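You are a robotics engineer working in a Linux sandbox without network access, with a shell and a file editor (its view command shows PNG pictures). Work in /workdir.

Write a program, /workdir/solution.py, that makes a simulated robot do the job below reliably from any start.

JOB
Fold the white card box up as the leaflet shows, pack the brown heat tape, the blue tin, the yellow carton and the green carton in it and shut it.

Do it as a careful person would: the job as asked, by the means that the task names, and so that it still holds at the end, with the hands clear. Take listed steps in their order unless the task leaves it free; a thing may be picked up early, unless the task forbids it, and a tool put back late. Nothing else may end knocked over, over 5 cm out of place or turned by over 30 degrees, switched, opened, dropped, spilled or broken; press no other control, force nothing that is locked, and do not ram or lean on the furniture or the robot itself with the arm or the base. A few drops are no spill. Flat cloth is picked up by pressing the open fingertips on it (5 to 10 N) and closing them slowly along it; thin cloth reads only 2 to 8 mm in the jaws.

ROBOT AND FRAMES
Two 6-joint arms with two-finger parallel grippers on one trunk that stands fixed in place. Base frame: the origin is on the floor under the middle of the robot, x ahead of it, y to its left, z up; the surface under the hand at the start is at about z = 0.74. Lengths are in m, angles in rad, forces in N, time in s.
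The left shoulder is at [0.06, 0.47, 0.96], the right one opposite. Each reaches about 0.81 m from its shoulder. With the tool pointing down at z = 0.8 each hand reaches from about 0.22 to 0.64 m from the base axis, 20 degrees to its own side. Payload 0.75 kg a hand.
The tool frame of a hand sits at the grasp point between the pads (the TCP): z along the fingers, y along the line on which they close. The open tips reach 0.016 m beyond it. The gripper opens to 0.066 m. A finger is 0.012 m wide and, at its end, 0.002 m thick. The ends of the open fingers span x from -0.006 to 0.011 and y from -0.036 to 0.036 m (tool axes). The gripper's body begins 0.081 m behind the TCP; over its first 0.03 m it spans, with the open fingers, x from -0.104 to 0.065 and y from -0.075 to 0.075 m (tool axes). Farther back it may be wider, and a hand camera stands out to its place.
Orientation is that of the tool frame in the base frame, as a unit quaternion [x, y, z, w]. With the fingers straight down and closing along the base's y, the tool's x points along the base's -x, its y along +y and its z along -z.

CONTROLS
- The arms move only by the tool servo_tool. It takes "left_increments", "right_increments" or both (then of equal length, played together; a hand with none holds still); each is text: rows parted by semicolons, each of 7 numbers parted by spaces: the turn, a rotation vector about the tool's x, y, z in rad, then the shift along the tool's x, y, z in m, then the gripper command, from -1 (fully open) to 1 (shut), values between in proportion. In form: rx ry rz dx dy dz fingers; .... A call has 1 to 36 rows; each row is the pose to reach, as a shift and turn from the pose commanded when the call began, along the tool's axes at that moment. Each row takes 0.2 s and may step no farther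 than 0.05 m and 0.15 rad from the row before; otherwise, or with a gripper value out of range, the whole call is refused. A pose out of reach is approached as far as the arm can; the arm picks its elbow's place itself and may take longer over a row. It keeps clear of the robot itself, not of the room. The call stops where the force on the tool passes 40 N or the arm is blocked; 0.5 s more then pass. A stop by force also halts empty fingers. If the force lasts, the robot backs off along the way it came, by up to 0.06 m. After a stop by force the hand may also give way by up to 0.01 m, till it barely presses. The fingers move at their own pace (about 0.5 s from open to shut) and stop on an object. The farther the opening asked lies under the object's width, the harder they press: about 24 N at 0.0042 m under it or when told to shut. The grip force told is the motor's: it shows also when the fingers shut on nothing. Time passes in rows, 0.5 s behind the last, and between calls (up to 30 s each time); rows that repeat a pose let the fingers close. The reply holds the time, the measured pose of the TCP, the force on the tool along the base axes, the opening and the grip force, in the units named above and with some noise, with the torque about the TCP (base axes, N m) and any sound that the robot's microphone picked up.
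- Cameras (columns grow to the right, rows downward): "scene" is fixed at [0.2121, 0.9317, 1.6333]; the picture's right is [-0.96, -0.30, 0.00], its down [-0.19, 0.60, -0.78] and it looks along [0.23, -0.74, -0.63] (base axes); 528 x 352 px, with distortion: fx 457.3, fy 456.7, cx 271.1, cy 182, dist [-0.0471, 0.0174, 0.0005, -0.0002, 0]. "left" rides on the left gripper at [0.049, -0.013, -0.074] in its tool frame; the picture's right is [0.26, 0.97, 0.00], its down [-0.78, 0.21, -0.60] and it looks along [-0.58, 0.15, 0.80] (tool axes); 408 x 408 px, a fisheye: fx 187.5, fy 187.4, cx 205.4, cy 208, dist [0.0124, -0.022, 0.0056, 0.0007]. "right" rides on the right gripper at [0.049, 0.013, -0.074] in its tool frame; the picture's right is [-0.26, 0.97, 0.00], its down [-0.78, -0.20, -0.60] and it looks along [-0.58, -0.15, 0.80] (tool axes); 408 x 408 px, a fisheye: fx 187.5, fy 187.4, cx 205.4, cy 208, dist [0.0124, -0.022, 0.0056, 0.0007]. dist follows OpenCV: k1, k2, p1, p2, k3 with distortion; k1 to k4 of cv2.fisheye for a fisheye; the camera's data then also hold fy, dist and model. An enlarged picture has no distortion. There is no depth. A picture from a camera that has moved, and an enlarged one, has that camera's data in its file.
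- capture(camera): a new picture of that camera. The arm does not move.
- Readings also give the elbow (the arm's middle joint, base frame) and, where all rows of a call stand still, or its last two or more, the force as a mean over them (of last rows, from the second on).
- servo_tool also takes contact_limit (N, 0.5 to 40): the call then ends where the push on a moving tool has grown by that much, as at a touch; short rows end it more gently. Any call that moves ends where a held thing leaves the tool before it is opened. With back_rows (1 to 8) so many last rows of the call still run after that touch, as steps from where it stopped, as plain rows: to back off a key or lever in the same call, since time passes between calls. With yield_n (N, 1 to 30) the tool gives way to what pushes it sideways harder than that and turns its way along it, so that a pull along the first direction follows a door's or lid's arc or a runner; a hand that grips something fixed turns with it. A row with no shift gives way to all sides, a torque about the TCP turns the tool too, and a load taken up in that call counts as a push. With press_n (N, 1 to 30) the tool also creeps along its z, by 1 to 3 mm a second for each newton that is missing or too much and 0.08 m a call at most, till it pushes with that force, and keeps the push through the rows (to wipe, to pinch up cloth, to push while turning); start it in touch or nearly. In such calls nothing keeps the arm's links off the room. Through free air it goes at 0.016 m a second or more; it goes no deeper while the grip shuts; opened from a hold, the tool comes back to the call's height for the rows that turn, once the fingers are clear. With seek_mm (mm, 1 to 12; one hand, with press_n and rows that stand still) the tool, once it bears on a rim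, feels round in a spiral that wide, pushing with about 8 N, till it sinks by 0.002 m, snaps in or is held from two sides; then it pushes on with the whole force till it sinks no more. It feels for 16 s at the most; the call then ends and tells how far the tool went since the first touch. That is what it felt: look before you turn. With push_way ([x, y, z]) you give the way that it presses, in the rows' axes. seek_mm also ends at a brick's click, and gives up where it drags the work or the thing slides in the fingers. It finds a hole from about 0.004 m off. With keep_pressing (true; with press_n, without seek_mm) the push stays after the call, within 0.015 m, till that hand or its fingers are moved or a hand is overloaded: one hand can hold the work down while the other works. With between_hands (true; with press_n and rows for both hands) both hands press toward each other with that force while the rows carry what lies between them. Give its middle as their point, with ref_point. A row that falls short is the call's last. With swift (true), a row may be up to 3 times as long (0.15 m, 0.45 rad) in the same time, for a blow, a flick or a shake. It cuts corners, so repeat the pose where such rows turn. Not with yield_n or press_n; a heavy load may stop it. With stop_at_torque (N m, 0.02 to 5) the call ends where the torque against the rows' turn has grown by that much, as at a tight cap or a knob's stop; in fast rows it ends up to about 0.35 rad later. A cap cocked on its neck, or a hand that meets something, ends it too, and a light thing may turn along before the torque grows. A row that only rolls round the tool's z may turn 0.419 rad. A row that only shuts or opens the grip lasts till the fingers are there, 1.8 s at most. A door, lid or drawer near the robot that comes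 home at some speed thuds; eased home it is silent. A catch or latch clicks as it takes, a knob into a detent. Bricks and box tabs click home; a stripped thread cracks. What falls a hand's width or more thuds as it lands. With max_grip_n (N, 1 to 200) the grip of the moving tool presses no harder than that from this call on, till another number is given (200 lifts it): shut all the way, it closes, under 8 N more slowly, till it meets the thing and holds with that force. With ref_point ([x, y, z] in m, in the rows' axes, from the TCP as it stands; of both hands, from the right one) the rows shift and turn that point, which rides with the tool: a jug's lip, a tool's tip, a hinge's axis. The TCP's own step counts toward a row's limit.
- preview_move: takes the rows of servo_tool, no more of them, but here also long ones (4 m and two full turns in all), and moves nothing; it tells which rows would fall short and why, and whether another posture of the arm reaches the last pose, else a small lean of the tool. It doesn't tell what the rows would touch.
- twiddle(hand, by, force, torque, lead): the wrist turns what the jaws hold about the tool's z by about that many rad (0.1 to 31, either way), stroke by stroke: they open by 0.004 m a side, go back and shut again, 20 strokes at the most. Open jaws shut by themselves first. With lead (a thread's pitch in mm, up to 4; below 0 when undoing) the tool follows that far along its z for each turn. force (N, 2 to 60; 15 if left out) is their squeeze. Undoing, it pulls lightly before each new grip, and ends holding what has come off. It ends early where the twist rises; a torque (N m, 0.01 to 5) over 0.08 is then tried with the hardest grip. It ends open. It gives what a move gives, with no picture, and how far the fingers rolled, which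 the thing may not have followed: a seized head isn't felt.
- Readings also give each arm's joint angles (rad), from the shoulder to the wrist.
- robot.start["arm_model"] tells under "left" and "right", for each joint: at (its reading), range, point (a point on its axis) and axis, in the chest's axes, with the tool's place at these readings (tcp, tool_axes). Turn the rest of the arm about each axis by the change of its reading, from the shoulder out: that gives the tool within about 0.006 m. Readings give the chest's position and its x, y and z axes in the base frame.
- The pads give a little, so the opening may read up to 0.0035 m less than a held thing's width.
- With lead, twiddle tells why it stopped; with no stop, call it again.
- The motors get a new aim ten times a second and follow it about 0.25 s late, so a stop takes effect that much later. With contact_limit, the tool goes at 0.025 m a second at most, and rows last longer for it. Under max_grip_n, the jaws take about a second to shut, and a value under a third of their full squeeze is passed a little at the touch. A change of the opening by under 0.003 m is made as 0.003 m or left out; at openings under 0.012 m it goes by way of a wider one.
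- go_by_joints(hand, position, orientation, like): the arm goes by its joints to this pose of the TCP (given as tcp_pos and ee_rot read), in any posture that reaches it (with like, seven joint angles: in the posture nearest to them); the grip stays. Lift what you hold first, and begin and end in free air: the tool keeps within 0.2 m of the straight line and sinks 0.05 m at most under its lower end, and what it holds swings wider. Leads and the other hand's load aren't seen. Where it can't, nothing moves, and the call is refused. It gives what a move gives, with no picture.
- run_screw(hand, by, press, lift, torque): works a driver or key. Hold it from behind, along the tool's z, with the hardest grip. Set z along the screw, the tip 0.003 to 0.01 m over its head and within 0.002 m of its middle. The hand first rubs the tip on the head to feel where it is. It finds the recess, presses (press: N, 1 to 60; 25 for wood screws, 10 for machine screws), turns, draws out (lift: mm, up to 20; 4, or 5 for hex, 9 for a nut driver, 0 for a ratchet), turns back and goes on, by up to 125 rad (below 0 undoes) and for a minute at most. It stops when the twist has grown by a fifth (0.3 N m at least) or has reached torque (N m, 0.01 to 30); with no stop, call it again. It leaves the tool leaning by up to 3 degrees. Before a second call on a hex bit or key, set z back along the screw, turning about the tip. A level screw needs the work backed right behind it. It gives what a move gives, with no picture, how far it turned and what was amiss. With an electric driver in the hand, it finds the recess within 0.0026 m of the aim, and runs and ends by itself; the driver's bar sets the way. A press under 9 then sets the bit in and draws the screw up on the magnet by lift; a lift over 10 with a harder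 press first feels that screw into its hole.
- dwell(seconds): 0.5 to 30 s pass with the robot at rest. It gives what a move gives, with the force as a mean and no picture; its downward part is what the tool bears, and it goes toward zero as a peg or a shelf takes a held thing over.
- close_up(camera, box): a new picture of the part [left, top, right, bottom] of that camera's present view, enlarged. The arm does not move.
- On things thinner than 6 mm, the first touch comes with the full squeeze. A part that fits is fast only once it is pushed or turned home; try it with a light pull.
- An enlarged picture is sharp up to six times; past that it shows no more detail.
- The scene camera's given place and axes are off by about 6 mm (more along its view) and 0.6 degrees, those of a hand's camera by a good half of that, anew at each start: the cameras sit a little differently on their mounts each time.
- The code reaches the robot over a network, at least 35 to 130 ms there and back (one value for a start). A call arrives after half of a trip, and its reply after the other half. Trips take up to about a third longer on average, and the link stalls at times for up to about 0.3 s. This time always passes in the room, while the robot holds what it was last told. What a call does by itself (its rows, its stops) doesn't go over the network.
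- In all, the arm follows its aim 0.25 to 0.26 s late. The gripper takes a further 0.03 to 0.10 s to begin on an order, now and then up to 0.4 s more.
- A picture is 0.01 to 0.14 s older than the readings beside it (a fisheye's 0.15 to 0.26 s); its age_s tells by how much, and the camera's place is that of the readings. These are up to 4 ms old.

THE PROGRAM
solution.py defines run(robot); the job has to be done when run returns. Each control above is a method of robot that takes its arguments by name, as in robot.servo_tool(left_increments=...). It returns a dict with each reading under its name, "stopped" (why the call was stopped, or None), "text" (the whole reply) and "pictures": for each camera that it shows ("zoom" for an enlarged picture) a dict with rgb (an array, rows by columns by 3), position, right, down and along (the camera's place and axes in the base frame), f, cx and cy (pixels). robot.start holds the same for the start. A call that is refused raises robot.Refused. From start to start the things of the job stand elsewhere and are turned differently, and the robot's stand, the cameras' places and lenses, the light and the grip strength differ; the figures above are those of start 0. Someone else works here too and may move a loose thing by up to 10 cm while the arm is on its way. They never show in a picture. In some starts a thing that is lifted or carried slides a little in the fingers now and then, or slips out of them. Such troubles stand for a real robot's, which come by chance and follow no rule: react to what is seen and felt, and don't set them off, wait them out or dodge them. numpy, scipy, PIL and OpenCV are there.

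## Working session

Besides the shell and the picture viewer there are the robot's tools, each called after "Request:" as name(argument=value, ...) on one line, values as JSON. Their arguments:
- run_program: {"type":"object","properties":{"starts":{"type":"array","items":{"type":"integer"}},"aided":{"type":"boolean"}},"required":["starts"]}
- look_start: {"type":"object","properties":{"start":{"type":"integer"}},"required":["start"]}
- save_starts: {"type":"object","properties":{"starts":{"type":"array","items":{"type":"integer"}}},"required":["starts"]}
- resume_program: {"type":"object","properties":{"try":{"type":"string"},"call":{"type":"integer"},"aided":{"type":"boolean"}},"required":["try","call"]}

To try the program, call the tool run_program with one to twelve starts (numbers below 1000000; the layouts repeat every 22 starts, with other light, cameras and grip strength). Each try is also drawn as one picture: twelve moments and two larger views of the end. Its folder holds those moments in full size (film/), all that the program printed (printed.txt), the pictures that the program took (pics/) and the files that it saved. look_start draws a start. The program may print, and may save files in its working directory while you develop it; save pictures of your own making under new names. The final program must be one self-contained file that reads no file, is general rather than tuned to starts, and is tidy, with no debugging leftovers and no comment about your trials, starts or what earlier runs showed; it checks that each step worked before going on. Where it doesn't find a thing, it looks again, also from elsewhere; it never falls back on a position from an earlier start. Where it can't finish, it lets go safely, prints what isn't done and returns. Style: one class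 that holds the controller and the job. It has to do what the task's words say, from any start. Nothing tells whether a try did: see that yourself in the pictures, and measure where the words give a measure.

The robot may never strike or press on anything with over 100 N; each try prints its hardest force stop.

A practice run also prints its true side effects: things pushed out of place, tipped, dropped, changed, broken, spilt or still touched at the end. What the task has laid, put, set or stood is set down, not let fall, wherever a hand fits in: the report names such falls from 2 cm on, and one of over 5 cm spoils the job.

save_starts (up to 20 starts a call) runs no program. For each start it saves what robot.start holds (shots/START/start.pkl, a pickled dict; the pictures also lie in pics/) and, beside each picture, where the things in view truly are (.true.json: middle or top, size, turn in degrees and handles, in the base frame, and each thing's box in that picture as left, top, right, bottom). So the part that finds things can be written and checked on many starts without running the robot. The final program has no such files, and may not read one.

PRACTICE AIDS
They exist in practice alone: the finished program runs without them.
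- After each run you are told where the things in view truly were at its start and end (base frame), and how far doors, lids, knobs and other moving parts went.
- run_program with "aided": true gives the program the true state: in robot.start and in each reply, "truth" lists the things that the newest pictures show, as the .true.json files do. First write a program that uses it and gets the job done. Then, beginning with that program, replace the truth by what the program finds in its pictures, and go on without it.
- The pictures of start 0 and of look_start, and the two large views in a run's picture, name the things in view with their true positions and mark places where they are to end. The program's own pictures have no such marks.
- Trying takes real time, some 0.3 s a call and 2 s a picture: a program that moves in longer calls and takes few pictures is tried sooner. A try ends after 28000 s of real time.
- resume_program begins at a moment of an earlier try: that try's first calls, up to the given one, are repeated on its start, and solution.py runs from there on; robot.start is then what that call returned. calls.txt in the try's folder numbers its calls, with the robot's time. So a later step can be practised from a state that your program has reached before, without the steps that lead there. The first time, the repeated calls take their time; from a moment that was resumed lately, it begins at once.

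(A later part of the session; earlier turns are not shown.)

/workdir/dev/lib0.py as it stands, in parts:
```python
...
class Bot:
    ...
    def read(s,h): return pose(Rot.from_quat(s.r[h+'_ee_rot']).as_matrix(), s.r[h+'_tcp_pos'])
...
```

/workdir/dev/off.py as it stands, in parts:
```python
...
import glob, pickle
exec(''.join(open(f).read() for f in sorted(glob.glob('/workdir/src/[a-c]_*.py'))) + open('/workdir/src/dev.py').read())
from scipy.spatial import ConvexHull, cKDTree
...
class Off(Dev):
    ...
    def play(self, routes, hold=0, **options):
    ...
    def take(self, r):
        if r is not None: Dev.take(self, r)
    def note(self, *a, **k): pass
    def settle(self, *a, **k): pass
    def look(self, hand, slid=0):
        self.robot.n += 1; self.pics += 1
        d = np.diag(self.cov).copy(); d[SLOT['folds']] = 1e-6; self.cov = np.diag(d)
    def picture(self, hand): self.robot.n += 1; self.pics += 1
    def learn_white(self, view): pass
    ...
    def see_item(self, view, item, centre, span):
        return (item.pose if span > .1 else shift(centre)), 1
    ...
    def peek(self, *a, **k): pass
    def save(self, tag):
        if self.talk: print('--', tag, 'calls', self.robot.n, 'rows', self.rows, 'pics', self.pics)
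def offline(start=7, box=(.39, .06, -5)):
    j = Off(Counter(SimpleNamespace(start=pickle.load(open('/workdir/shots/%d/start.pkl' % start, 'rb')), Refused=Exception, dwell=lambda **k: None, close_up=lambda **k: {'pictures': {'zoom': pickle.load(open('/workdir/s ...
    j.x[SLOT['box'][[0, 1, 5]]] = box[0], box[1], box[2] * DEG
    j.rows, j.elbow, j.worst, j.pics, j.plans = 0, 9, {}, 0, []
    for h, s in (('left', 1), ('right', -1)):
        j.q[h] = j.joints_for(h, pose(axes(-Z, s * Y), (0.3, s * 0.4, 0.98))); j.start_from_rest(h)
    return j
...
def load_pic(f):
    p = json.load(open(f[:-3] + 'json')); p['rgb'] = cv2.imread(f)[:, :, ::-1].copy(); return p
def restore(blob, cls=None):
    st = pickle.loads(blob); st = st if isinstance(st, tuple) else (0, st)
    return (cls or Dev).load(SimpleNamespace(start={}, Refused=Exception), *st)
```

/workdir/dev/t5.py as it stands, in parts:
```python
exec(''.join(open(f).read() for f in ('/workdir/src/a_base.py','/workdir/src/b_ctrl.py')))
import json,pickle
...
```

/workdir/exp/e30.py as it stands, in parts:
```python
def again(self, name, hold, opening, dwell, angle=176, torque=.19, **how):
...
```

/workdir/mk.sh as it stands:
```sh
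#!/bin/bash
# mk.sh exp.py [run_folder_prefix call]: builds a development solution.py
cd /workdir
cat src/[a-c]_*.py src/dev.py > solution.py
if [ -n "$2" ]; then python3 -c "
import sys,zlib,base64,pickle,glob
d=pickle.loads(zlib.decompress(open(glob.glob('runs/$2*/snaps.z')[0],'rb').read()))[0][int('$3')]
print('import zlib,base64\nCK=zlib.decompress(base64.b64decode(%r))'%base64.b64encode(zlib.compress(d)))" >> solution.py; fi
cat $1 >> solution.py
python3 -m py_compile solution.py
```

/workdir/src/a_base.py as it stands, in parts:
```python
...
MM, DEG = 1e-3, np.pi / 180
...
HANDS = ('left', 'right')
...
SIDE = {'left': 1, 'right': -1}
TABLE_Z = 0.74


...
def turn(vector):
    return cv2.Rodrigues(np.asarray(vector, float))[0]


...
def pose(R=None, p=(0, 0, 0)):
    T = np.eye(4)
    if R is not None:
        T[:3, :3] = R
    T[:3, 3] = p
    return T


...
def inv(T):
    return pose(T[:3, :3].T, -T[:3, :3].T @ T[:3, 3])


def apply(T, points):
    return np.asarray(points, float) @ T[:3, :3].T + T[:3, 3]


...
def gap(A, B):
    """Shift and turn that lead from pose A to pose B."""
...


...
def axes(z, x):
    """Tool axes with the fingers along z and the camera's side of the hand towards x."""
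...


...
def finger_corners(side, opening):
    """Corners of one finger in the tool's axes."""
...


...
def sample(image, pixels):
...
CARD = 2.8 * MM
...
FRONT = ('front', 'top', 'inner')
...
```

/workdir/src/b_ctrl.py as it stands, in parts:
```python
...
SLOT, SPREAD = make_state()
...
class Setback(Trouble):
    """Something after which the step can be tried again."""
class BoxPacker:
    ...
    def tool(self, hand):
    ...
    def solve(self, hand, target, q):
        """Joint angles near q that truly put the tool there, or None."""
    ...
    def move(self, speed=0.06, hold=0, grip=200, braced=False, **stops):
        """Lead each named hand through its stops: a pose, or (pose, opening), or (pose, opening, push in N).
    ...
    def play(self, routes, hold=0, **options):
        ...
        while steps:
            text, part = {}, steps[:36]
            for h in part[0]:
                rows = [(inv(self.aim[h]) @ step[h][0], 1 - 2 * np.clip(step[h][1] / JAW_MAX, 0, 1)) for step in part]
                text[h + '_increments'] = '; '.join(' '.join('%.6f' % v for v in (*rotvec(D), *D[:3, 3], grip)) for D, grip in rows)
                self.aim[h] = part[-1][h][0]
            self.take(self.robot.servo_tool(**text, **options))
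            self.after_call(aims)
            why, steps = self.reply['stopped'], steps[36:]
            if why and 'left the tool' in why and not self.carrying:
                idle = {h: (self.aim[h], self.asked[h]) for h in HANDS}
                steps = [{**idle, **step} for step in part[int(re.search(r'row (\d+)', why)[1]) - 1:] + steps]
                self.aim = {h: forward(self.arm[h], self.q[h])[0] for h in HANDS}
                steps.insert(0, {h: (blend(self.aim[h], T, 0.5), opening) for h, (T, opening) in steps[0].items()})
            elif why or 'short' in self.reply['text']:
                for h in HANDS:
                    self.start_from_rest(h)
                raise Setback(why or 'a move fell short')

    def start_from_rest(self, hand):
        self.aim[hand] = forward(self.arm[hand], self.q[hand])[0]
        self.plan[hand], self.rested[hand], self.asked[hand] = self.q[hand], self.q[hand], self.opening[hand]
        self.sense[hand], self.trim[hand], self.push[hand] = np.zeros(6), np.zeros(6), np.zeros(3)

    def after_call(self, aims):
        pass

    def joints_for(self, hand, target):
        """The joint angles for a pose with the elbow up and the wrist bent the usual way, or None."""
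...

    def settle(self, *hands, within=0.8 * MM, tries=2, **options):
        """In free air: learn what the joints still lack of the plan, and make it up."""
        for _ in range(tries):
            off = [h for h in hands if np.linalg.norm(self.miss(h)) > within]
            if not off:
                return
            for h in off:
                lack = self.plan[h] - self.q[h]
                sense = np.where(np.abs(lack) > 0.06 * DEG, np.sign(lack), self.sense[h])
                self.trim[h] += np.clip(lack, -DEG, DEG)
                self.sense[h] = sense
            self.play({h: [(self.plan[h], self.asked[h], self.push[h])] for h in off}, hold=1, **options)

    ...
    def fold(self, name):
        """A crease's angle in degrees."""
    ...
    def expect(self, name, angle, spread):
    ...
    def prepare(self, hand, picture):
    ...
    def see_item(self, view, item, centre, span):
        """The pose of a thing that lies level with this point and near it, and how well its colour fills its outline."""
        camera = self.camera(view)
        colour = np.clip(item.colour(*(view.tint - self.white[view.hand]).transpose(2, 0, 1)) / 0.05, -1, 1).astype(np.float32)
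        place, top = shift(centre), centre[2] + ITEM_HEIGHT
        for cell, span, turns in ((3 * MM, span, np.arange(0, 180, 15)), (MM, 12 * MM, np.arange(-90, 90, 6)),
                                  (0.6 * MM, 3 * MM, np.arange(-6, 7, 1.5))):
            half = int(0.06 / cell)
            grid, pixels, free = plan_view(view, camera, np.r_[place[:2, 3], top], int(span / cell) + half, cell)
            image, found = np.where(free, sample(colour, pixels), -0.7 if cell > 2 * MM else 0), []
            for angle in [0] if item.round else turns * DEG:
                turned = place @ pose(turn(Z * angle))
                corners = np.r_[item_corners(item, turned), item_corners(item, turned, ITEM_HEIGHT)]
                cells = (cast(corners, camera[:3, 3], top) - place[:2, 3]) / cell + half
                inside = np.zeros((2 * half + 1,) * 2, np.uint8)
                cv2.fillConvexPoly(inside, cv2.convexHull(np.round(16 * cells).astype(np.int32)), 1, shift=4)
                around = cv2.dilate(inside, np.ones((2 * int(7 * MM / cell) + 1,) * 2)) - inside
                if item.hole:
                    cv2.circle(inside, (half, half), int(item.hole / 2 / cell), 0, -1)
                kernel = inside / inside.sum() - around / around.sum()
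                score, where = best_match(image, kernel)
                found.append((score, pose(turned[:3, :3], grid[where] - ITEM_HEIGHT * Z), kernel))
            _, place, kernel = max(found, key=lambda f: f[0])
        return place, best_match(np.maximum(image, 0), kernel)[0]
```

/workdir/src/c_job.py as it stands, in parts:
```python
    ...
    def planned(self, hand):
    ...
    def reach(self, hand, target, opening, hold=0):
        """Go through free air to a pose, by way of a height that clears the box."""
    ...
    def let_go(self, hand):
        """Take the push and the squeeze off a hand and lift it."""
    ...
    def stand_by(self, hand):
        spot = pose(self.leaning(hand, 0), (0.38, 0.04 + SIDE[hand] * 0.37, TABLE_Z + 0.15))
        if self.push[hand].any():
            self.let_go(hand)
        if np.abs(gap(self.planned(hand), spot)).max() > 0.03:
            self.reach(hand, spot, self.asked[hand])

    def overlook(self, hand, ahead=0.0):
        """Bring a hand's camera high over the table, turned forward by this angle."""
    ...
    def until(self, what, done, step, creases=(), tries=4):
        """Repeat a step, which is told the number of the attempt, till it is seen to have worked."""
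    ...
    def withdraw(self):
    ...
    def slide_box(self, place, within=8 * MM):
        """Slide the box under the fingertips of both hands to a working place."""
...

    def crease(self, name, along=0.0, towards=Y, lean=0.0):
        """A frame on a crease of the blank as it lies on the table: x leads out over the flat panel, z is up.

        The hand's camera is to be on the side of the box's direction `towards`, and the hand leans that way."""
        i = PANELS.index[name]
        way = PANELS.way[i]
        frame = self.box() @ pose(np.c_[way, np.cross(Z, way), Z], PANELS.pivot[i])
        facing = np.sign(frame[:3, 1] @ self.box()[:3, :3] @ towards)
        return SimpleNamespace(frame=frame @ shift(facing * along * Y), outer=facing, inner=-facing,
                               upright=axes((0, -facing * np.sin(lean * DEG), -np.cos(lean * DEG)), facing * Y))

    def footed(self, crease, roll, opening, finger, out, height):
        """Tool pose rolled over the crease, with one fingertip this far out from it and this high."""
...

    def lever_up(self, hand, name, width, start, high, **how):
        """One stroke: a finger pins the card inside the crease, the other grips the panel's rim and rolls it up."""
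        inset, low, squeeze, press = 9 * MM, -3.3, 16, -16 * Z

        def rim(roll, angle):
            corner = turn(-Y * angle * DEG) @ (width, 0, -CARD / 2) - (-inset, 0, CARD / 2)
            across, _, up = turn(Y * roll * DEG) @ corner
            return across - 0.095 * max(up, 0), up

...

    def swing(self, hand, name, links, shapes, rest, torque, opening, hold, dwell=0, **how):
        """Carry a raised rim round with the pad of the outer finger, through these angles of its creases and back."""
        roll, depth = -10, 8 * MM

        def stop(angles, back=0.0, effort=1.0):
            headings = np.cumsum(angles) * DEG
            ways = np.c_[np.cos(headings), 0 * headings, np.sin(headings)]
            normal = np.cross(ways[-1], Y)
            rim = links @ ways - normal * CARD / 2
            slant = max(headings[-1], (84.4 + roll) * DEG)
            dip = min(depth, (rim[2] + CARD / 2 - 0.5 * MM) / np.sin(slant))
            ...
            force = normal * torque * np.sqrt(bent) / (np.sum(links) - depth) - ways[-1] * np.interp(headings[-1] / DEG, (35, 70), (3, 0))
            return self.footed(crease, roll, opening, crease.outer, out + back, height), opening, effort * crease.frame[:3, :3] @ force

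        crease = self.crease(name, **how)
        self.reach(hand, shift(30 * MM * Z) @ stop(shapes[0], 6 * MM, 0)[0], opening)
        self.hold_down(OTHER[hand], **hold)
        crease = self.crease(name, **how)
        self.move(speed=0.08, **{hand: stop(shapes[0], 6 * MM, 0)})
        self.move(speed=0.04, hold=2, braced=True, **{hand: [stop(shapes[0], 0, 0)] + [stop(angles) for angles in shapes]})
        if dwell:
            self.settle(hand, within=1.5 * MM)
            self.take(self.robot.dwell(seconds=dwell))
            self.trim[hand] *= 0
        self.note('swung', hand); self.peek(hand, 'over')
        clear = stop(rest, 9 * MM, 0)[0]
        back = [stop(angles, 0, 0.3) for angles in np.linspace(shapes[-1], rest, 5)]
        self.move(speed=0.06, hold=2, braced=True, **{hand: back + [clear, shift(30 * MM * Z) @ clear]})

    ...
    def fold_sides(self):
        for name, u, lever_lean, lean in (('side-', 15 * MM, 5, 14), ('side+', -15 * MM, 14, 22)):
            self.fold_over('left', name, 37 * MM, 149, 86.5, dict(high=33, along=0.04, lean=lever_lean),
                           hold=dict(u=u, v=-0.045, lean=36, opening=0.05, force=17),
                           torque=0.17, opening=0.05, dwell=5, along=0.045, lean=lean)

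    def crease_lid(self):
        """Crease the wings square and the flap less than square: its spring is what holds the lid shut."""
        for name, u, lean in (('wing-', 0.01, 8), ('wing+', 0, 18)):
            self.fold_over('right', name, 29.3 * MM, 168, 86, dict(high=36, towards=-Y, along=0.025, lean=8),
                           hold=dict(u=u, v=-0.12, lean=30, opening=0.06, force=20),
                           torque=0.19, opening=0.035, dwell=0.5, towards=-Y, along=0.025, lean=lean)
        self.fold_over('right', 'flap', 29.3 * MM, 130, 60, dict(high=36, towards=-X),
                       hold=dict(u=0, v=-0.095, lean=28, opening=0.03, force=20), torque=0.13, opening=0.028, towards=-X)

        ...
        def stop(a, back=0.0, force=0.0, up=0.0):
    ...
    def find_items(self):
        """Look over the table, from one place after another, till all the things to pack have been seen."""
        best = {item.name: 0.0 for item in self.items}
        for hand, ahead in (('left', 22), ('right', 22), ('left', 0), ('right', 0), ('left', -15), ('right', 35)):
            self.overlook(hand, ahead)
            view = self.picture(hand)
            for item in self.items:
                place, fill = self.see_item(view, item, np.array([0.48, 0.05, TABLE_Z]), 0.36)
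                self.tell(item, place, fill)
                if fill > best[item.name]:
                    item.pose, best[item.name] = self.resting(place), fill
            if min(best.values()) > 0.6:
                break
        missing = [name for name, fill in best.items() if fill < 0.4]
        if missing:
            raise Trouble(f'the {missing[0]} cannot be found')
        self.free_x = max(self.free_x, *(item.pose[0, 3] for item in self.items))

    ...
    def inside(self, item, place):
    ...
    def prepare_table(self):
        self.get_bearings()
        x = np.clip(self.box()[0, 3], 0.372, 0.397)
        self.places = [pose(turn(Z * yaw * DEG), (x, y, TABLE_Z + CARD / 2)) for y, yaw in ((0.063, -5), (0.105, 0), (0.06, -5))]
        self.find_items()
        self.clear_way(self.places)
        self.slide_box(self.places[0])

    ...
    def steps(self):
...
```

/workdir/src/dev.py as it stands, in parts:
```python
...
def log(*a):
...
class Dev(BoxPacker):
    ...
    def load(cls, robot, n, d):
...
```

View /workdir/tmp/m.png

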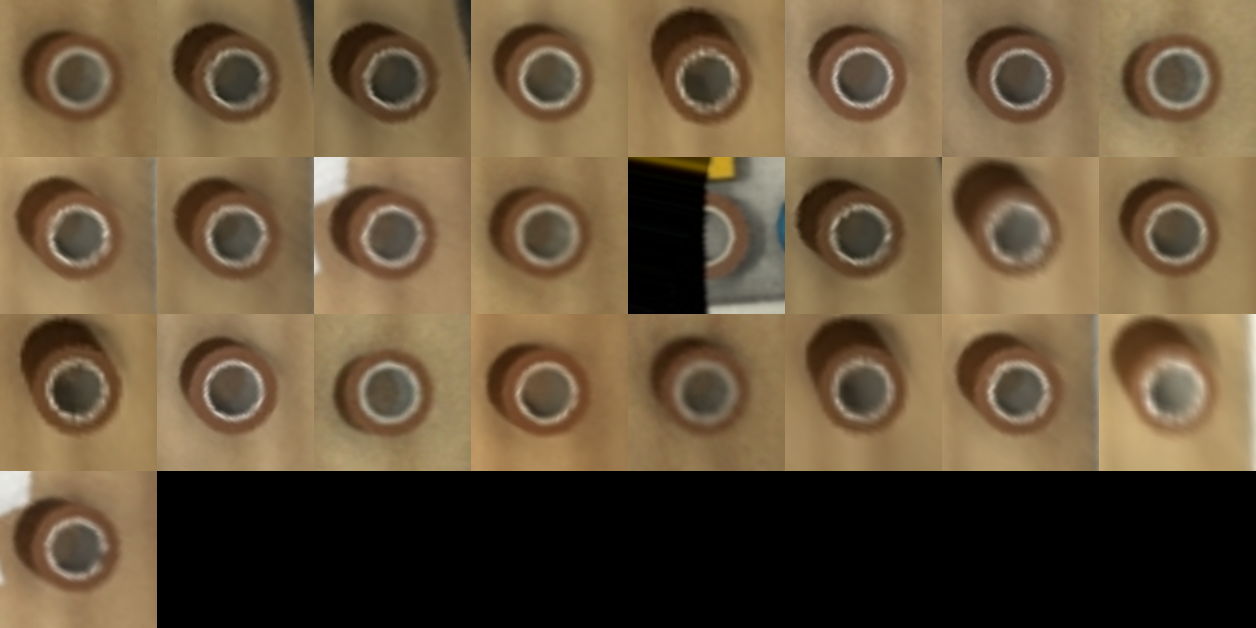

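```bash
cd /workdir && cat > /tmp/a.py <<'EOF'
exec(open('/workdir/dev/off.py').read())
for hand,name,y,yaw,tow,high,w in (('left','side+',.063,-5,Y,33,.046),('right','wing+',.105,0,-Y,36,.038)):
  for along in (.04,.055) if hand=='left' else (.025,.04):
    for lean in (0,5,8,11,14):
      out=[]
      for x in (.362,.385,.407):
        j=offline(7,(x,y,yaw)); c=j.crease(name,along=along,lean=lean,towards=tow)
        T0=j.footed(c,-8,w,c.outer,w-.005,.025); r=np.linalg.norm(apply(T0,-.2*Z)-j.arm[hand].point[1])
        q=j.joints_for(hand,j.footed(c,0,w,c.inner,-.009,.0014)); m=99; rate=0
        if q is not None:
          for roll in np.arange(0,high+1,3):
            q2=j.solve(hand,j.footed(c,roll,w,c.inner,-.009,.0014),q); rate=max(rate,abs(q2[3]-q[3])/DEG/3); q=q2; m=min(m,q[4]/DEG)
        out.append('reach %.3f pitch %.0f rate %.1f'%(r,m,rate))
      print(name,along,lean,' | '.join(out))
EOF
python3 /tmp/a.py
```

```text
side+ 0.04 0 reach 0.579 pitch 33 rate 2.4 | reach 0.597 pitch 33 rate 2.4 | reach 0.614 pitch 34 rate 2.3
side+ 0.04 5 reach 0.568 pitch 25 rate 3.2 | reach 0.586 pitch 26 rate 3.1 | reach 0.603 pitch 26 rate 2.9
side+ 0.04 8 reach 0.562 pitch 21 rate 3.8 | reach 0.580 pitch 21 rate 3.6 | reach 0.597 pitch 22 rate 3.4
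side+ 0.04 11 reach 0.555 pitch 17 rate 4.8 | reach 0.574 pitch 17 rate 4.5 | reach 0.591 pitch 18 rate 4.0
side+ 0.04 14 reach 0.549 pitch 13 rate 6.4 | reach 0.567 pitch 13 rate 5.7 | reach 0.586 pitch 14 rate 4.8
side+ 0.055 0 reach 0.570 pitch 31 rate 2.6 | reach 0.588 pitch 31 rate 2.5 | reach 0.605 pitch 32 rate 2.5
side+ 0.055 5 reach 0.560 pitch 24 rate 3.4 | reach 0.578 pitch 24 rate 3.3 | reach 0.596 pitch 25 rate 3.1
side+ 0.055 8 reach 0.553 pitch 19 rate 4.2 | reach 0.572 pitch 20 rate 4.0 | reach 0.590 pitch 20 rate 3.7
side+ 0.055 11 reach 0.547 pitch 15 rate 5.4 | reach 0.566 pitch 15 rate 5.0 | reach 0.584 pitch 16 rate 4.4
side+ 0.055 14 reach 0.541 pitch 11 rate 7.5 | reach 0.560 pitch 11 rate 6.6 | reach 0.578 pitch 12 rate 5.4
wing+ 0.025 0 reach 0.568 pitch 36 rate 2.2 | reach 0.585 pitch 36 rate 2.2 | reach 0.602 pitch 36 rate 2.2
wing+ 0.025 5 reach 0.556 pitch 29 rate 2.8 | reach 0.573 pitch 29 rate 2.8 | reach 0.591 pitch 29 rate 2.8
wing+ 0.025 8 reach 0.548 pitch 25 rate 3.3 | reach 0.566 pitch 25 rate 3.4 | reach 0.584 pitch 25 rate 3.4
wing+ 0.025 11 reach 0.541 pitch 20 rate 4.0 | reach 0.559 pitch 20 rate 4.1 | reach 0.577 pitch 20 rate 4.1
wing+ 0.025 14 reach 0.534 pitch 16 rate 5.1 | reach 0.552 pitch 16 rate 5.1 | reach 0.570 pitch 16 rate 5.2
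wing+ 0.04 0 reach 0.558 pitch 34 rate 2.3 | reach 0.576 pitch 34 rate 2.4 | reach 0.593 pitch 34 rate 2.4
wing+ 0.04 5 reach 0.546 pitch 27 rate 3.0 | reach 0.564 pitch 27 rate 3.0 | reach 0.582 pitch 27 rate 3.1
wing+ 0.04 8 reach 0.539 pitch 23 rate 3.5 | reach 0.557 pitch 23 rate 3.6 | reach 0.575 pitch 23 rate 3.7
wing+ 0.04 11 reach 0.532 pitch 19 rate 4.4 | reach 0.550 pitch 19 rate 4.4 | reach 0.568 pitch 19 rate 4.5
wing+ 0.04 14 reach 0.525 pitch 15 rate 5.7 | reach 0.544 pitch 14 rate 5.7 | reach 0.562 pitch 15 rate 5.9
```

```bash
cd /workdir && cp -r src tmp/src_ctx8 && python3 - <<'EOF'
import re
p='src/b_ctrl.py'; s=open(p).read()
old=s[s.index("            elif why or 'short' in self.reply['text']:"):s.index("    def start_from_rest")]
new='''            elif why or short:
                aim = {**self.aim, **{h: T for h, (T, _) in part[int(short[1]) - 1].items()}} if not why else {}
                for h in HANDS:
                    self.start_from_rest(h)
                self.aim.update(aim)
                raise Setback(why or 'a move fell short')

'''
s=s.replace(old,new)
s=s.replace("""            why, steps = self.reply['stopped'], steps[36:]
""","""            why, steps = self.reply['stopped'], steps[36:]
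            short = re.search(r'row (\\d+).*short by', self.reply['text'])
""")
s=s.replace('''    def after_call(self, aims):''','''    def restart(self, hand):
        """In free air: command the pose that the hand has, so that the commanded pose is known again."""
        reply = self.reply
        self.take(self.robot.go_by_joints(hand=hand, position=list(reply[hand + '_tcp_pos']),
                                          orientation=list(reply[hand + '_ee_rot']), like=list(reply[hand + '_joint angles'])))
        self.start_from_rest(hand)
        self.aim[hand] = pose(Rotation.from_quat(reply[hand + '_ee_rot']).as_matrix(), reply[hand + '_tcp_pos'])

    def after_call(self, aims):''')
s=s.replace('''    def settle(self, *hands''','''    def follow(self, hand, stops, **options):
        """Lead a hand against a load, and learn on the way what its joints lack of the plan."""
        for k in range(0, len(stops), 3):
            self.move(hold=1, **options, **{hand: stops[k:k + 3]})
            self.trim[hand] += 0.8 * np.clip(self.plan[hand] - self.q[hand], -1.5 * DEG, 1.5 * DEG)
            self.note('follow', hand)

    def settle(self, *hands''')
s=s.replace("""            image, found = np.where(free, sample(colour, pixels), -0.7 if cell > 2 * MM else 0), []
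""","""            image, found = np.where(free & (grid[..., 0] > TABLE_NEAR), sample(colour, pixels), -0.7 if cell > 2 * MM else 0), []
""")
s=s.replace("""                if item.hole:
                    cv2.circle(inside, (half, half), int(item.hole / 2 / cell), 0, -1)
                kernel = inside / inside.sum() - around / around.sum()
""","""                kernel = -1.0 * around / around.sum()
                if item.hole:
                    hole = cv2.circle(np.zeros_like(inside), (half, half), round(item.hole / 2 / cell), 1, -1)
                    cv2.circle(inside, (half, half), round((item.hole + 6 * MM) / 2 / cell), 0, -1)
                    kernel = 0.7 * kernel - 0.5 * hole / hole.sum()
                kernel += inside / inside.sum()
""")
open(p,'w').write(s)
p='src/a_base.py'; s=open(p).read()
s=s.replace("TABLE_Z = 0.74\n","TABLE_Z, TABLE_NEAR = 0.74, 0.3\n")
open(p,'w').write(s)
EOF
cat > dev/t25.py <<'EOF'
"""tape detection on collected pictures"""
exec(open('/workdir/dev/off.py').read())
def one(d):
    run,n,who,hand,blob,f,true,old=d
    j=restore(blob); it=j.items[0]; v=j.prepare(hand,load_pic(f))
    c,span=(np.array([.48,.05,.74]),.36) if who=='find_items' else (np.r_[true,.74+(.047 if who=='carry' else 0)],.015 if who=='carry' else .04)
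    p,fill=j.see_item(v,it,c,span); e=(true-p[:2,3])*1000
    return run,'%s%d:%.2f>%.2f(%.0f,%.0f)%s'%(who[0],n,old,fill,*e,' !!' if np.abs(e).max()>12 and fill>.25 else '')
if __name__=='__main__':
    from multiprocessing import Pool
    D=[d for d in pickle.load(open('tmp/items.pkl','rb')) if not(d[0]=='067_start0' and (d[1]>60 or d[2]!='find_items')) and not (d[0]=='062_start0' and d[1]>80)]
    R={}
    with Pool(2) as p:
        for r,s in p.map(one,D): R.setdefault(r,[]).append(s)
    for r,v in R.items(): print(r,*v)
EOF
python3 dev/t25.py
```

```text
061_start7 f25:0.62>0.62(3,3)
062_start0 f33:0.67>0.53(5,-4) f69:0.71>0.47(5,-5) a71:0.71>0.82(3,-7) c77:0.16>0.62(0,0)
062_start1 f25:0.66>0.66(6,5) f28:0.72>0.40(7,3)
062_start13 f25:0.68>0.80(3,4) f47:0.68>0.78(2,4) a49:0.67>0.86(3,2) c56:0.06>0.78(1,4) l62:0.32>0.92(2,4) f69:0.17>0.13(-149,-221) f72:0.29>0.19(-150,-228) f75:0.26>0.95(3,3) f78:0.31>0.87(3,1) f81:0.25>0.94(2,2) f84:0.09>0.00(-191,350)
062_start18 f25:0.61>0.72(0,4)
062_start4 f25:0.70>0.66(0,8) f46:0.70>0.63(-0,8) a48:0.79>0.85(-1,6) c54:0.21>0.68(0,1) l60:0.45>0.91(0,5)
062_start8 f25:0.65>0.81(3,5)
066_start7 f292:0.62>0.68(5,1) a294:0.79>0.89(5,1) c302:0.48>0.52(5,-1) l308:0.75>0.88(3,2) f351:0.38>0.42(3,1) f354:0.18>0.17(-169,-237) f357:0.76>0.94(4,2)
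067_start0 f25:0.49>0.50(5,-3) f28:0.45>0.52(4,-7) f31:0.53>0.18(5,-5) f34:0.49>0.18(72,-138) f37:0.35>0.39(5,-5) f40:0.44>0.51(4,-7) f54:0.50>0.52(6,-3) f57:0.40>0.46(5,-7) f60:0.52>0.12(112,104)
067_start1 f25:0.63>0.65(8,3) f28:0.35>0.39(7,-1) f359:0.61>0.64(7,2) a361:0.77>0.87(6,3) c367:0.61>0.68(6,0) l374:0.75>0.87(6,3)
067_start13 f25:0.76>0.79(4,0)
067_start18 f25:0.66>0.71(1,4)
067_start2 f25:0.63>0.67(6,5)
067_start3 f25:0.57>0.61(2,2) f28:0.36>0.38(2,-1) f31:0.08>0.01(156,35) f34:0.28>0.32(1,-2) f37:0.44>0.33(2,-1) f40:0.37>0.39(2,-2)
067_start4 f25:0.60>0.64(1,4) f28:0.40>0.45(-1,1) f31:0.01>0.00(273,47) f34:0.16>0.18(92,-104) f37:0.53>0.58(-1,3) f40:0.44>0.48(-1,2)
067_start8 f25:0.76>0.82(4,-1)
```

```bash
cd /workdir && python3 - <<'EOF'
p='src/c_job.py'; s=open(p).read()
old=s[s.index("    def lever_up("):s.index("    def swing(")]
new='''    def feel_height(self, hand, crease, roll, opening, finger, out, height):
        """How far above its expected height a fingertip bears on the card or the table."""
        foot = self.footed(crease, roll, opening, finger, out, height)
        self.move(speed=0.025, hold=1, **{hand: [foot, (foot, opening, -3 * Z), (foot, opening, -8 * Z)]})
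        return apply(inv(crease.frame) @ self.tool(hand), finger_corners(finger, self.opening[hand])[:4])[:, 2].min() - height

    def lever_up(self, hand, name, width, start, high, clear, **how):
        """One stroke: a finger pins the card inside the crease, the other grips the panel's rim and rolls it up.

        The gripping finger has to be just off the table, by the angle `clear`, so both fingers feel for their heights."""
        inset, squeeze, press = 9 * MM, 16, -16 * Z

        def rim(roll, angle):
            corner = turn(-Y * angle * DEG) @ (width, 0, -CARD / 2) - (-inset, 0, CARD / 2)
            across, _, up = turn(Y * roll * DEG) @ corner
            return across - 0.095 * max(up, 0), up

        def stroke(roll):
            angles = np.arange(roll, roll + 90)
            opening = rim(roll, angles[np.argmin([abs(rim(roll, a)[1] - rim(low, start)[1]) for a in angles])])[0]
            return self.footed(crease, roll, opening - MM, crease.inner, -inset, CARD / 2), opening - 8 * MM, press

        crease, opening, wide = self.crease(name, **how), rim(-3, start)[0], width + inset + 8 * MM
        outside = opening - inset
        above = self.footed(crease, -3, opening, crease.outer, outside + 4 * MM, 25 * MM)
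        if np.linalg.norm(gap(self.planned(hand), above)[:3]) > 30 * MM:
            self.reach(hand, above, opening, hold=2)
            self.look(hand)
            crease = self.crease(name, **how)
        self.move(speed=0.06, **{hand: [(self.footed(crease, 0, opening, crease.outer, outside + 4 * MM, h * MM), opening) for h in (22, 12)]})
        card = self.feel_height(hand, crease, 0, opening, crease.inner, 4 * MM - inset, CARD / 2)
        table = self.feel_height(hand, crease, -7, opening, crease.outer, outside + 4 * MM, -CARD / 2)
        low = clear - np.clip((CARD + card - table) / (opening + 2 * MM) / DEG, 1, 6)
        log('   felt %s card %.2f table %.2f low %.1f clear %.1f' % (name, card / MM, table / MM, low, clear), how)
        bite = self.footed(crease, low, opening, crease.inner, -inset - MM, CARD / 2)
        self.move(speed=0.02, hold=1, **{hand: [self.footed(crease, low - 2, opening, crease.outer, outside - MM, -CARD / 2),
                                                bite, (bite, opening, press / 2), (bite, opening, press)]})
        self.play({hand: [(self.plan[hand], opening - 8 * MM, press)]}, hold=3, max_grip_n=squeeze)
        self.note('squeezed', hand, opening)
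        self.move(speed=0.07, grip=squeeze, **{hand: [stroke(roll) for roll in np.linspace(0, high, 8)]})
        self.note('top', hand, stroke(high)[1] + 8 * MM)
        self.play({hand: [(self.plan[hand], self.opening[hand] + 2 * MM, press * t) for t in (1, 0.6, 0.3, 0)]})
        self.move(speed=0.1, hold=2, **{hand: [
            (self.footed(crease, high - 5, wide, crease.inner, -inset - 2 * MM, 4 * MM), wide),
            self.footed(crease, 0, wide, crease.inner, -inset - 2 * MM, 25 * MM)]})

    def lift_rim(self, hand, names, width, high, **how):
        """Lever a flat panel (the last of these creases) till its rim stays far enough off the table to be caught."""
        def slope():
            return sum(self.fold(name) for name in names)

        def stroke(attempt):
            self.lever_up(hand, names[0], width, max(slope(), 0), high, *self.trial(attempt, how), **how)
            self.expect(names[-1], 10, 7)
            self.look(hand)

        self.until(f'lifting the {names[-1]} panel', lambda: slope() > 8, stroke, names[-1:], tries=10)

'''
s=s.replace(old,new)
s=s.replace('''    def crease(self, name, along=0.0, towards=Y, lean=0.0):''','''    def crease(self, name, along=0.0, towards=Y, lean=0.0, skew=0.0):''')
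s=s.replace('''                               upright=axes((0, -facing * np.sin(lean * DEG), -np.cos(lean * DEG)), facing * Y))''',
'''                               upright=turn(Z * facing * skew * DEG) @ axes((0, -facing * np.sin(lean * DEG), -np.cos(lean * DEG)), facing * Y))''')
s=s.replace("roll, depth = -10, 8 * MM","roll, depth = -10, 10 * MM")
s=s.replace('''        self.move(speed=0.04, hold=2, braced=True, **{hand: [stop(shapes[0], 0, 0)] + [stop(angles) for angles in shapes]})
        if dwell:
            self.settle(hand, within=1.5 * MM)
            self.take(self.robot.dwell(seconds=dwell))
            self.trim[hand] *= 0
        self.note('swung', hand); self.peek(hand, 'over')
''','''        self.follow(hand, [stop(shapes[0], 0, 0)] + [stop(angles) for angles in (*shapes, shapes[-1], shapes[-1])], speed=0.04, braced=True)
        if dwell:
            self.take(self.robot.dwell(seconds=dwell))
        self.note('swung', hand); self.peek(hand, 'over')
        self.trim[hand] *= 0
''')
s=s.replace("('side+', -15 * MM, 14, 22)):","('side+', -15 * MM, 10, 22)):")
s=s.replace("dict(high=33, along=0.04, lean=lever_lean)","dict(high=33, along=0.045, lean=lever_lean)")
s=s.replace("torque=0.19, opening=0.035, dwell=0.5, towards","torque=0.19, opening=0.035, towards")
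s=s.replace("0.372, 0.397)","0.372, 0.388)")
s=s.replace('''                self.let_go(hand)
        for hand in HANDS:
            self.stand_by(hand)
''','''                self.let_go(hand)
        for hand in HANDS:
            self.restart(hand)
            self.stand_by(hand)
''')
s=s.replace("if min(best.values()) > 0.6:","if min(best.values()) > 0.5:").replace("if fill < 0.4]","if fill < 0.33]")
open(p,'w').write(s)
p='src/dev.py'; s=open(p).read()
s=s.replace('''    def picture(self, hand):''','''    def trial(self, attempt, how):
        r = np.random.default_rng(int(abs(self.x[SLOT['left']][0]) * 1e9) + self.robot.n)
        how['skew'] = r.choice([0, 4])
        return (r.choice([0, .6, 1.2]),)

    def picture(self, hand):''',1)
open(p,'w').write(s)
EOF
cat > exp/e50.py <<'EOF'


def job(j):
    j.prepare_table(); j.stage = 1; j.save('room')
    j.fold_sides(); j.save('sides')
    j.lift_rim('left', FRONT[1:], 41.8 * MM, 36, towards=-X)
    j.stand_by('left')
    j.slide_box(j.places[1])
    j.crease_lid(); j.save('lid')
    j.withdraw()
    for h in HANDS: j.note('rest', h)
EOF
cat dev/t9.py; sed -i 's/    def settle(self, \*a, \*\*k): pass/    def settle(self, *a, **k): pass\n    def restart(self, *a): pass/' dev/off.py; python3 dev/t9.py 8 2>&1 | tail -40
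```

```text
exec(open('/workdir/dev/off.py').read())
j=layout(int(sys.argv[1])); t0=time.time()
j.go(); print(j.plans, time.time()-t0)
   ['swing', 'follow', 'move'] 654 hands 27 rrail/dummy
   ['swing', 'follow', 'move'] 654 hands 26 rrail/dummy
   ['swing', 'follow', 'move'] 654 hands 18 rdummy/palm
   ['swing', 'follow', 'move'] 654 hands 17 ldummy/palm
   ['swing', 'follow', 'move'] 654 hands 17 ldummy/palm
   ['step', 'swing', 'move'] 1197 hands 17 ldummy/palm
   ['stand_by', 'let_go', 'move'] 953 hands 21 lrail/dummy
   ['stand_by', 'reach', 'travel'] 940 hands 14 lrail/dummy
   ['swing', 'follow', 'move'] 654 hands 23 rdummy/dummy
   ['swing', 'follow', 'move'] 654 hands 19 rdummy/dummy
   ['swing', 'follow', 'move'] 654 hands 19 rdummy/dummy
   ['step', 'swing', 'move'] 1197 hands 19 rdummy/dummy
   ['swing', 'follow', 'move'] 654 hands 24 rrail/dummy
   ['swing', 'follow', 'move'] 654 hands 18 rrail/dummy
   ['swing', 'follow', 'move'] 654 hands 18 rrail/dummy
   ['step', 'swing', 'move'] 1197 hands 18 rrail/dummy
   ['until', 'raise_back', 'move'] 1415 hands 10 ldummy/rail; F:wing- -1 r
   ['until', 'raise_back', 'move'] 1417 hands 10 ldummy/rail
-- folding the back wall and the lid calls 286 rows 1896 pics 55
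   ['approach', 'reach', 'travel'] 940 elbow 30 l
   ['pack_item', 'carry', 'move'] 1662 F:top 6 l; F:inner 6 l
   ['pack_item', 'carry', 'move'] 1665 I 5 lbr; FB 6 l
   ['carry', 'leave', 'move'] 1599 I 5 lbr; FB 6 l
   ['pack_item', 'carry', 'move'] 1649 box 11 rcam/wing+
   ['approach', 'reach', 'travel'] 940 elbow 30 r
   ['pack_item', 'carry', 'move'] 1649 elbow 31 r
   ['stand_by', 'reach', 'travel'] 940 elbow 33 r
-- packing calls 353 rows 2349 pics 72
   ['shut_lid', 'bring_lid', 'move'] 1442 F:front 0 l; F:top 0 l; F:inner 4 l; FB 0 l
   ['shut_lid', 'bring_lid', 'move'] 1446 box 0 rcam/flap; FB 0 r
   ['shut_lid', 'bring_lid', 'move'] 1448 box 0 rcam/flap
   ['shut_lid', 'bring_lid', 'move'] 1453 FB 1 l
   ['shut_lid', 'tuck_flap', 'move'] 1478 F:lid -1 l; F:flap 3 l; FB 0 l
   ['shut_lid', 'tuck_flap', 'move'] 1480 FB 0 r
   ['shut_lid', 'tuck_flap', 'move'] 1482 FB 0 l
   ['shut_lid', 'tuck_flap', 'move'] 1484 FB 0 l
   ['shut_lid', 'tuck_flap', 'move'] 1487 FB 0 l
   ['shut_lid', 'let_go', 'move'] 953 FB 0 l
-- shutting the box calls 372 rows 2612 pics 75
['br l 94 l12>12 c1', 'SHOVE bl l 142 l36>36 c24', 'bl l 143 l30>24 c35', 'ye r -96 l30>24 c21', 'SHOVE gr r -175 l27>27 c15', 'gr r -66 l12>12 c4'] 101.10649585723877
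```

```bash
cd /workdir && ./mk.sh exp/e50.py
```

```text
(no output)
```

Request:
run_program(starts=[0,2,3,4,8,13,18,5,6,9,10,11], aided=true)

```text
start 0: the program ran to its end; ended at 596 s after 316 calls; force stops 0; side effects: none; picture: runs/068_start0/film.png
truly, at the start (base frame, m): white card box middle [0.398, 0.046, 0.741], turned 152.0 degrees; brown heat tape middle [0.617, 0.249, 0.748], turned -152.0 degrees; white card box inside top [0.397, 0.044, 0.743], turned 152.0 degrees; blue tin middle [0.586, 0.148, 0.748], turned -76.0 degrees; yellow carton middle [0.558, -0.007, 0.748], turned 86.0 degrees; green carton middle [0.551, -0.087, 0.748], turned -101.0 degrees; white card box right front ear middle [0.351, 0.174, 0.741], turned to 0.0 degrees (shut 90.0, open 0.0); white card box right lid wing middle [0.235, -0.07, 0.741], turned to 0.0 degrees (shut 90.0, open 0.0); white card box lid middle [0.316, -0.11, 0.741], turned to -0.0 degrees (shut 90.0, open 0.0); white card box right back ear middle [0.267, 0.013, 0.741], turned to 0.0 degrees (shut 90.0, open 0.0); white card box back wall middle [0.356, -0.035, 0.741], turned to -0.0 degrees (shut 90.0, open 0.0); white card box lid flap middle [0.279, -0.182, 0.741], turned to 0.0 degrees (shut 90.0, open 0.0); white card box inner wall middle [0.461, 0.166, 0.741], turned to 0.0 degrees (shut 90.0, open 0.0); white card box wall top middle [0.45, 0.146, 0.741], turned to 0.0 degrees (shut 90.0, open 0.0); white card box front wall middle [0.44, 0.126, 0.741], turned to -0.0 degrees (shut 90.0, open 0.0); white card box right side middle [0.309, 0.093, 0.741], turned to 0.0 degrees (shut 90.0, open 0.0)
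truly, at the end (base frame, m): white card box middle [0.433, 0.122, 0.742], turned -175.0 degrees; brown heat tape middle [0.617, 0.249, 0.748], turned -152.0 degrees; white card box inside top [0.433, 0.12, 0.743], turned -175.0 degrees; blue tin middle [0.586, 0.148, 0.748], turned -76.0 degrees; yellow carton middle [0.57, -0.002, 0.748], turned 100.0 degrees; green carton middle [0.58, -0.079, 0.748], turned -84.0 degrees; white card box right lid wing middle [0.358, -0.064, 0.742], turned to 0.5 degrees (shut 90.0, open 0.0); white card box lid middle [0.449, -0.054, 0.742], turned to -0.0 degrees (shut 90.0, open 0.0); white card box lid flap middle [0.456, -0.135, 0.742], turned to 0.4 degrees (shut 90.0, open 0.0); white card box right back ear middle [0.35, 0.026, 0.76], turned to -27.8 degrees (shut 90.0, open 0.0); folded pink t-shirt middle [0.451, 0.444, 0.771], turned -89.0 degrees; white card box back wall middle [0.441, 0.031, 0.742], turned to -0.0 degrees (shut 90.0, open 0.0); folded grey t-shirt middle [0.448, 0.447, 0.75], turned -91.0 degrees; brass thumb nut middle [0.325, -0.263, 0.773], turned -90.0 degrees; white card box left lid wing middle [0.54, -0.048, 0.742], turned to 0.4 degrees (shut 90.0, open 0.0); white card box right side middle [0.352, 0.114, 0.761], turned to 90.2 degrees (shut 90.0, open 0.0)
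truly, parts that move: white card box right front ear turns from 90 (shut) to 0 (open) degrees: 0 at the start, -57.3 to 0.2 on the way, -27.9 at the end; white card box right lid wing turns from 90 (shut) to 0 (open) degrees: 0 at the start, 0 to 1.4 on the way, 0.5 at the end; white card box lid turns from 90 (shut) to 0 (open) degrees: -0 at the start, -0.5 to 0.1 on the way, -0 at the end; white card box right back ear turns from 90 (shut) to 0 (open) degrees: 0 at the start, -57.3 to 0.5 on the way, -27.8 at the end; white card box back wall turns from 90 (shut) to 0 (open) degrees: -0 at the start, -0.1 to 0.6 on the way, -0 at the end; white card box lid flap turns from 90 (shut) to 0 (open) degrees: 0 at the start, 0 to 0.5 on the way, 0.4 at the end; white card box inner wall turns from 90 (shut) to 0 (open) degrees: 0 at the start, -0.8 to 14.6 on the way, -0.8 at the end; white card box wall top turns from 90 (shut) to 0 (open) degrees: 0 at the start, 0 to 29.6 on the way, 8.9 at the end
lifting the side- panel: the box is not where it was
FAIL stage 1 Trouble('lifting the wing- panel did not work')

start 2: the program ran to its end; ended at 385 s after 185 calls; force stops 0; side effects: none; picture: runs/068_start2/film.png
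truly, at the start (base frame, m): white card box middle [0.352, 0.134, 0.741], turned 164.0 degrees; brown heat tape middle [0.574, 0.191, 0.748], turned -129.0 degrees; white card box inside top [0.352, 0.132, 0.743], turned 164.0 degrees; blue tin middle [0.549, 0.085, 0.748], turned -55.0 degrees; yellow carton middle [0.557, -0.015, 0.748], turned -149.0 degrees; green carton middle [0.562, -0.1, 0.748], turned 28.0 degrees; white card box front wall middle [0.377, 0.221, 0.741], turned to -0.0 degrees (shut 90.0, open 0.0); white card box wall top middle [0.384, 0.243, 0.741], turned to 0.0 degrees (shut 90.0, open 0.0); white card box inner wall middle [0.39, 0.264, 0.741], turned to 0.0 degrees (shut 90.0, open 0.0); white card box right front ear middle [0.281, 0.25, 0.741], turned to 0.0 degrees (shut 90.0, open 0.0); brass thumb nut middle [0.275, -0.507, 0.773], turned -90.0 degrees; white card box right side middle [0.256, 0.162, 0.741], turned to 0.0 degrees (shut 90.0, open 0.0); white card box left front ear middle [0.474, 0.194, 0.741], turned to 0.0 degrees (shut 90.0, open 0.0); white card box left side middle [0.449, 0.106, 0.741], turned to 0.0 degrees (shut 90.0, open 0.0); white card box back wall middle [0.327, 0.047, 0.741], turned to -0.0 degrees (shut 90.0, open 0.0); white card box right back ear middle [0.231, 0.075, 0.741], turned to 0.0 degrees (shut 90.0, open 0.0)
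truly, at the end (base frame, m): white card box middle [0.341, 0.071, 0.741], turned -171.0 degrees; brown heat tape middle [0.574, 0.191, 0.748], turned -129.0 degrees; white card box inside top [0.341, 0.07, 0.743], turned -171.0 degrees; blue tin middle [0.549, 0.085, 0.748], turned -55.0 degrees; yellow carton middle [0.557, -0.015, 0.748], turned -149.0 degrees; green carton middle [0.562, -0.1, 0.748], turned 28.0 degrees; white card box left side middle [0.44, 0.088, 0.742], turned to 0.1 degrees (shut 90.0, open 0.0); white card box left front ear middle [0.425, 0.178, 0.742], turned to 0.5 degrees (shut 90.0, open 0.0); white card box front wall middle [0.326, 0.161, 0.742], turned to 0.6 degrees (shut 90.0, open 0.0); foam ring middle [0.393, -0.385, 0.768], turned -90.0 degrees; white card box wall top middle [0.323, 0.183, 0.742], turned to -0.0 degrees (shut 90.0, open 0.0); white card box left back ear middle [0.455, -0.001, 0.742], turned to 0.3 degrees (shut 90.0, open 0.0); white card box inner wall middle [0.319, 0.205, 0.742], turned to -0.0 degrees (shut 90.0, open 0.0); large sealer lid middle [0.406, -0.385, 0.752], turned to 180.0 degrees (shut 0.0, open 180.0); foam ring middle [0.317, -0.385, 0.768], turned -90.0 degrees; large vacuum sealer middle [0.303, -0.385, 0.758], turned -90.0 degrees
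truly, parts that move: white card box front wall turns from 90 (shut) to 0 (open) degrees: -0 at the start, -0 to 0.6 on the way, 0.6 at the end; white card box wall top turns from 90 (shut) to 0 (open) degrees: 0 at the start, 0 to 0 on the way, -0 at the end; white card box inner wall turns from 90 (shut) to 0 (open) degrees: 0 at the start, 0 to 0 on the way, -0 at the end; white card box right front ear turns from 90 (shut) to 0 (open) degrees: 0 at the start, -54.2 to 0.1 on the way, -26.6 at the end; white card box right side turns from 90 (shut) to 0 (open) degrees: 0 at the start, 0 to 153 on the way, 90.2 at the end; white card box left front ear turns from 90 (shut) to 0 (open) degrees: 0 at the start, 0 to 0.5 on the way, 0.5 at the end; white card box left side turns from 90 (shut) to 0 (open) degrees: 0 at the start, 0 to 0.8 on the way, 0.1 at the end; white card box back wall turns from 90 (shut) to 0 (open) degrees: -0 at the start, -0 to 0.3 on the way, -0 at the end
FAIL stage 1 Trouble('lifting the side+ panel did not work')

start 3: the program ran to its end; ended at 625 s after 326 calls; force stops 0; side effects: none; picture: runs/068_start3/film.png
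truly, at the start (base frame, m): white card box middle [0.328, 0.158, 0.741], turned -169.0 degrees; brown heat tape middle [0.544, 0.257, 0.748], turned -73.0 degrees; white card box inside top [0.328, 0.157, 0.743], turned -169.0 degrees; blue tin middle [0.514, 0.136, 0.748], turned -29.0 degrees; yellow carton middle [0.548, 0.042, 0.748], turned 96.0 degrees; green carton middle [0.522, -0.09, 0.748], turned 74.0 degrees; white card box left front ear middle [0.408, 0.268, 0.741], turned to 0.0 degrees (shut 90.0, open 0.0); white card box front wall middle [0.31, 0.247, 0.741], turned to -0.0 degrees (shut 90.0, open 0.0); white card box left side middle [0.426, 0.178, 0.741], turned to 0.0 degrees (shut 90.0, open 0.0); white card box wall top middle [0.305, 0.269, 0.741], turned to 0.0 degrees (shut 90.0, open 0.0); white card box inner wall middle [0.301, 0.291, 0.741], turned to 0.0 degrees (shut 90.0, open 0.0); white card box left back ear middle [0.444, 0.09, 0.741], turned to 0.0 degrees (shut 90.0, open 0.0); white card box right front ear middle [0.211, 0.228, 0.741], turned to -0.0 degrees (shut 90.0, open 0.0); white card box back wall middle [0.346, 0.069, 0.741], turned to -0.0 degrees (shut 90.0, open 0.0); folded pink t-shirt middle [0.401, 0.444, 0.771], turned -89.0 degrees; white card box right side middle [0.229, 0.138, 0.741], turned to 0.0 degrees (shut 90.0, open 0.0)
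truly, at the end (base frame, m): white card box middle [0.367, 0.105, 0.742], turned 177.0 degrees; brown heat tape middle [0.544, 0.257, 0.748], turned -73.0 degrees; white card box inside top [0.367, 0.104, 0.743], turned 177.0 degrees; blue tin middle [0.552, 0.136, 0.748], turned -29.0 degrees; yellow carton middle [0.548, 0.042, 0.748], turned 96.0 degrees; green carton middle [0.54, -0.094, 0.748], turned 73.0 degrees; folded pink t-shirt middle [0.401, 0.444, 0.771], turned -89.0 degrees; foam ring middle [0.393, -0.385, 0.768], turned -90.0 degrees; foam ring middle [0.317, -0.385, 0.768], turned -90.0 degrees; folded grey t-shirt middle [0.398, 0.447, 0.75], turned -91.0 degrees; large sealer lid middle [0.406, -0.385, 0.752], turned to 180.0 degrees (shut 0.0, open 180.0); large vacuum sealer middle [0.303, -0.385, 0.758], turned -90.0 degrees; brass thumb nut middle [0.275, -0.263, 0.773], turned -90.0 degrees; new heater bar middle [0.503, -0.385, 0.746], turned -90.0 degrees; white card box inner wall middle [0.374, 0.24, 0.747], turned to 14.5 degrees (shut 90.0, open 0.0); new rubber strip middle [0.548, -0.385, 0.747], turned -90.0 degrees
truly, parts that move: white card box left front ear turns from 90 (shut) to 0 (open) degrees: 0 at the start, -32.2 to 0 on the way, -14.8 at the end; white card box front wall turns from 90 (shut) to 0 (open) degrees: -0 at the start, -0.2 to 0.7 on the way, 0.1 at the end; white card box left side turns from 90 (shut) to 0 (open) degrees: 0 at the start, 0 to 147.4 on the way, 87.2 at the end; white card box wall top turns from 90 (shut) to 0 (open) degrees: 0 at the start, 0 to 10.1 on the way, 1.1 at the end; white card box inner wall turns from 90 (shut) to 0 (open) degrees: 0 at the start, 0 to 39.9 on the way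, 14.5 at the end; white card box left back ear turns from 90 (shut) to 0 (open) degrees: 0 at the start, -32.2 to 0.5 on the way, -14.7 at the end; white card box right front ear turns from 90 (shut) to 0 (open) degrees: -0 at the start, -27.8 to -0 on the way, -11.3 at the end; white card box back wall turns from 90 (shut) to 0 (open) degrees: -0 at the start, -0.3 to 0.4 on the way, -0 at the end

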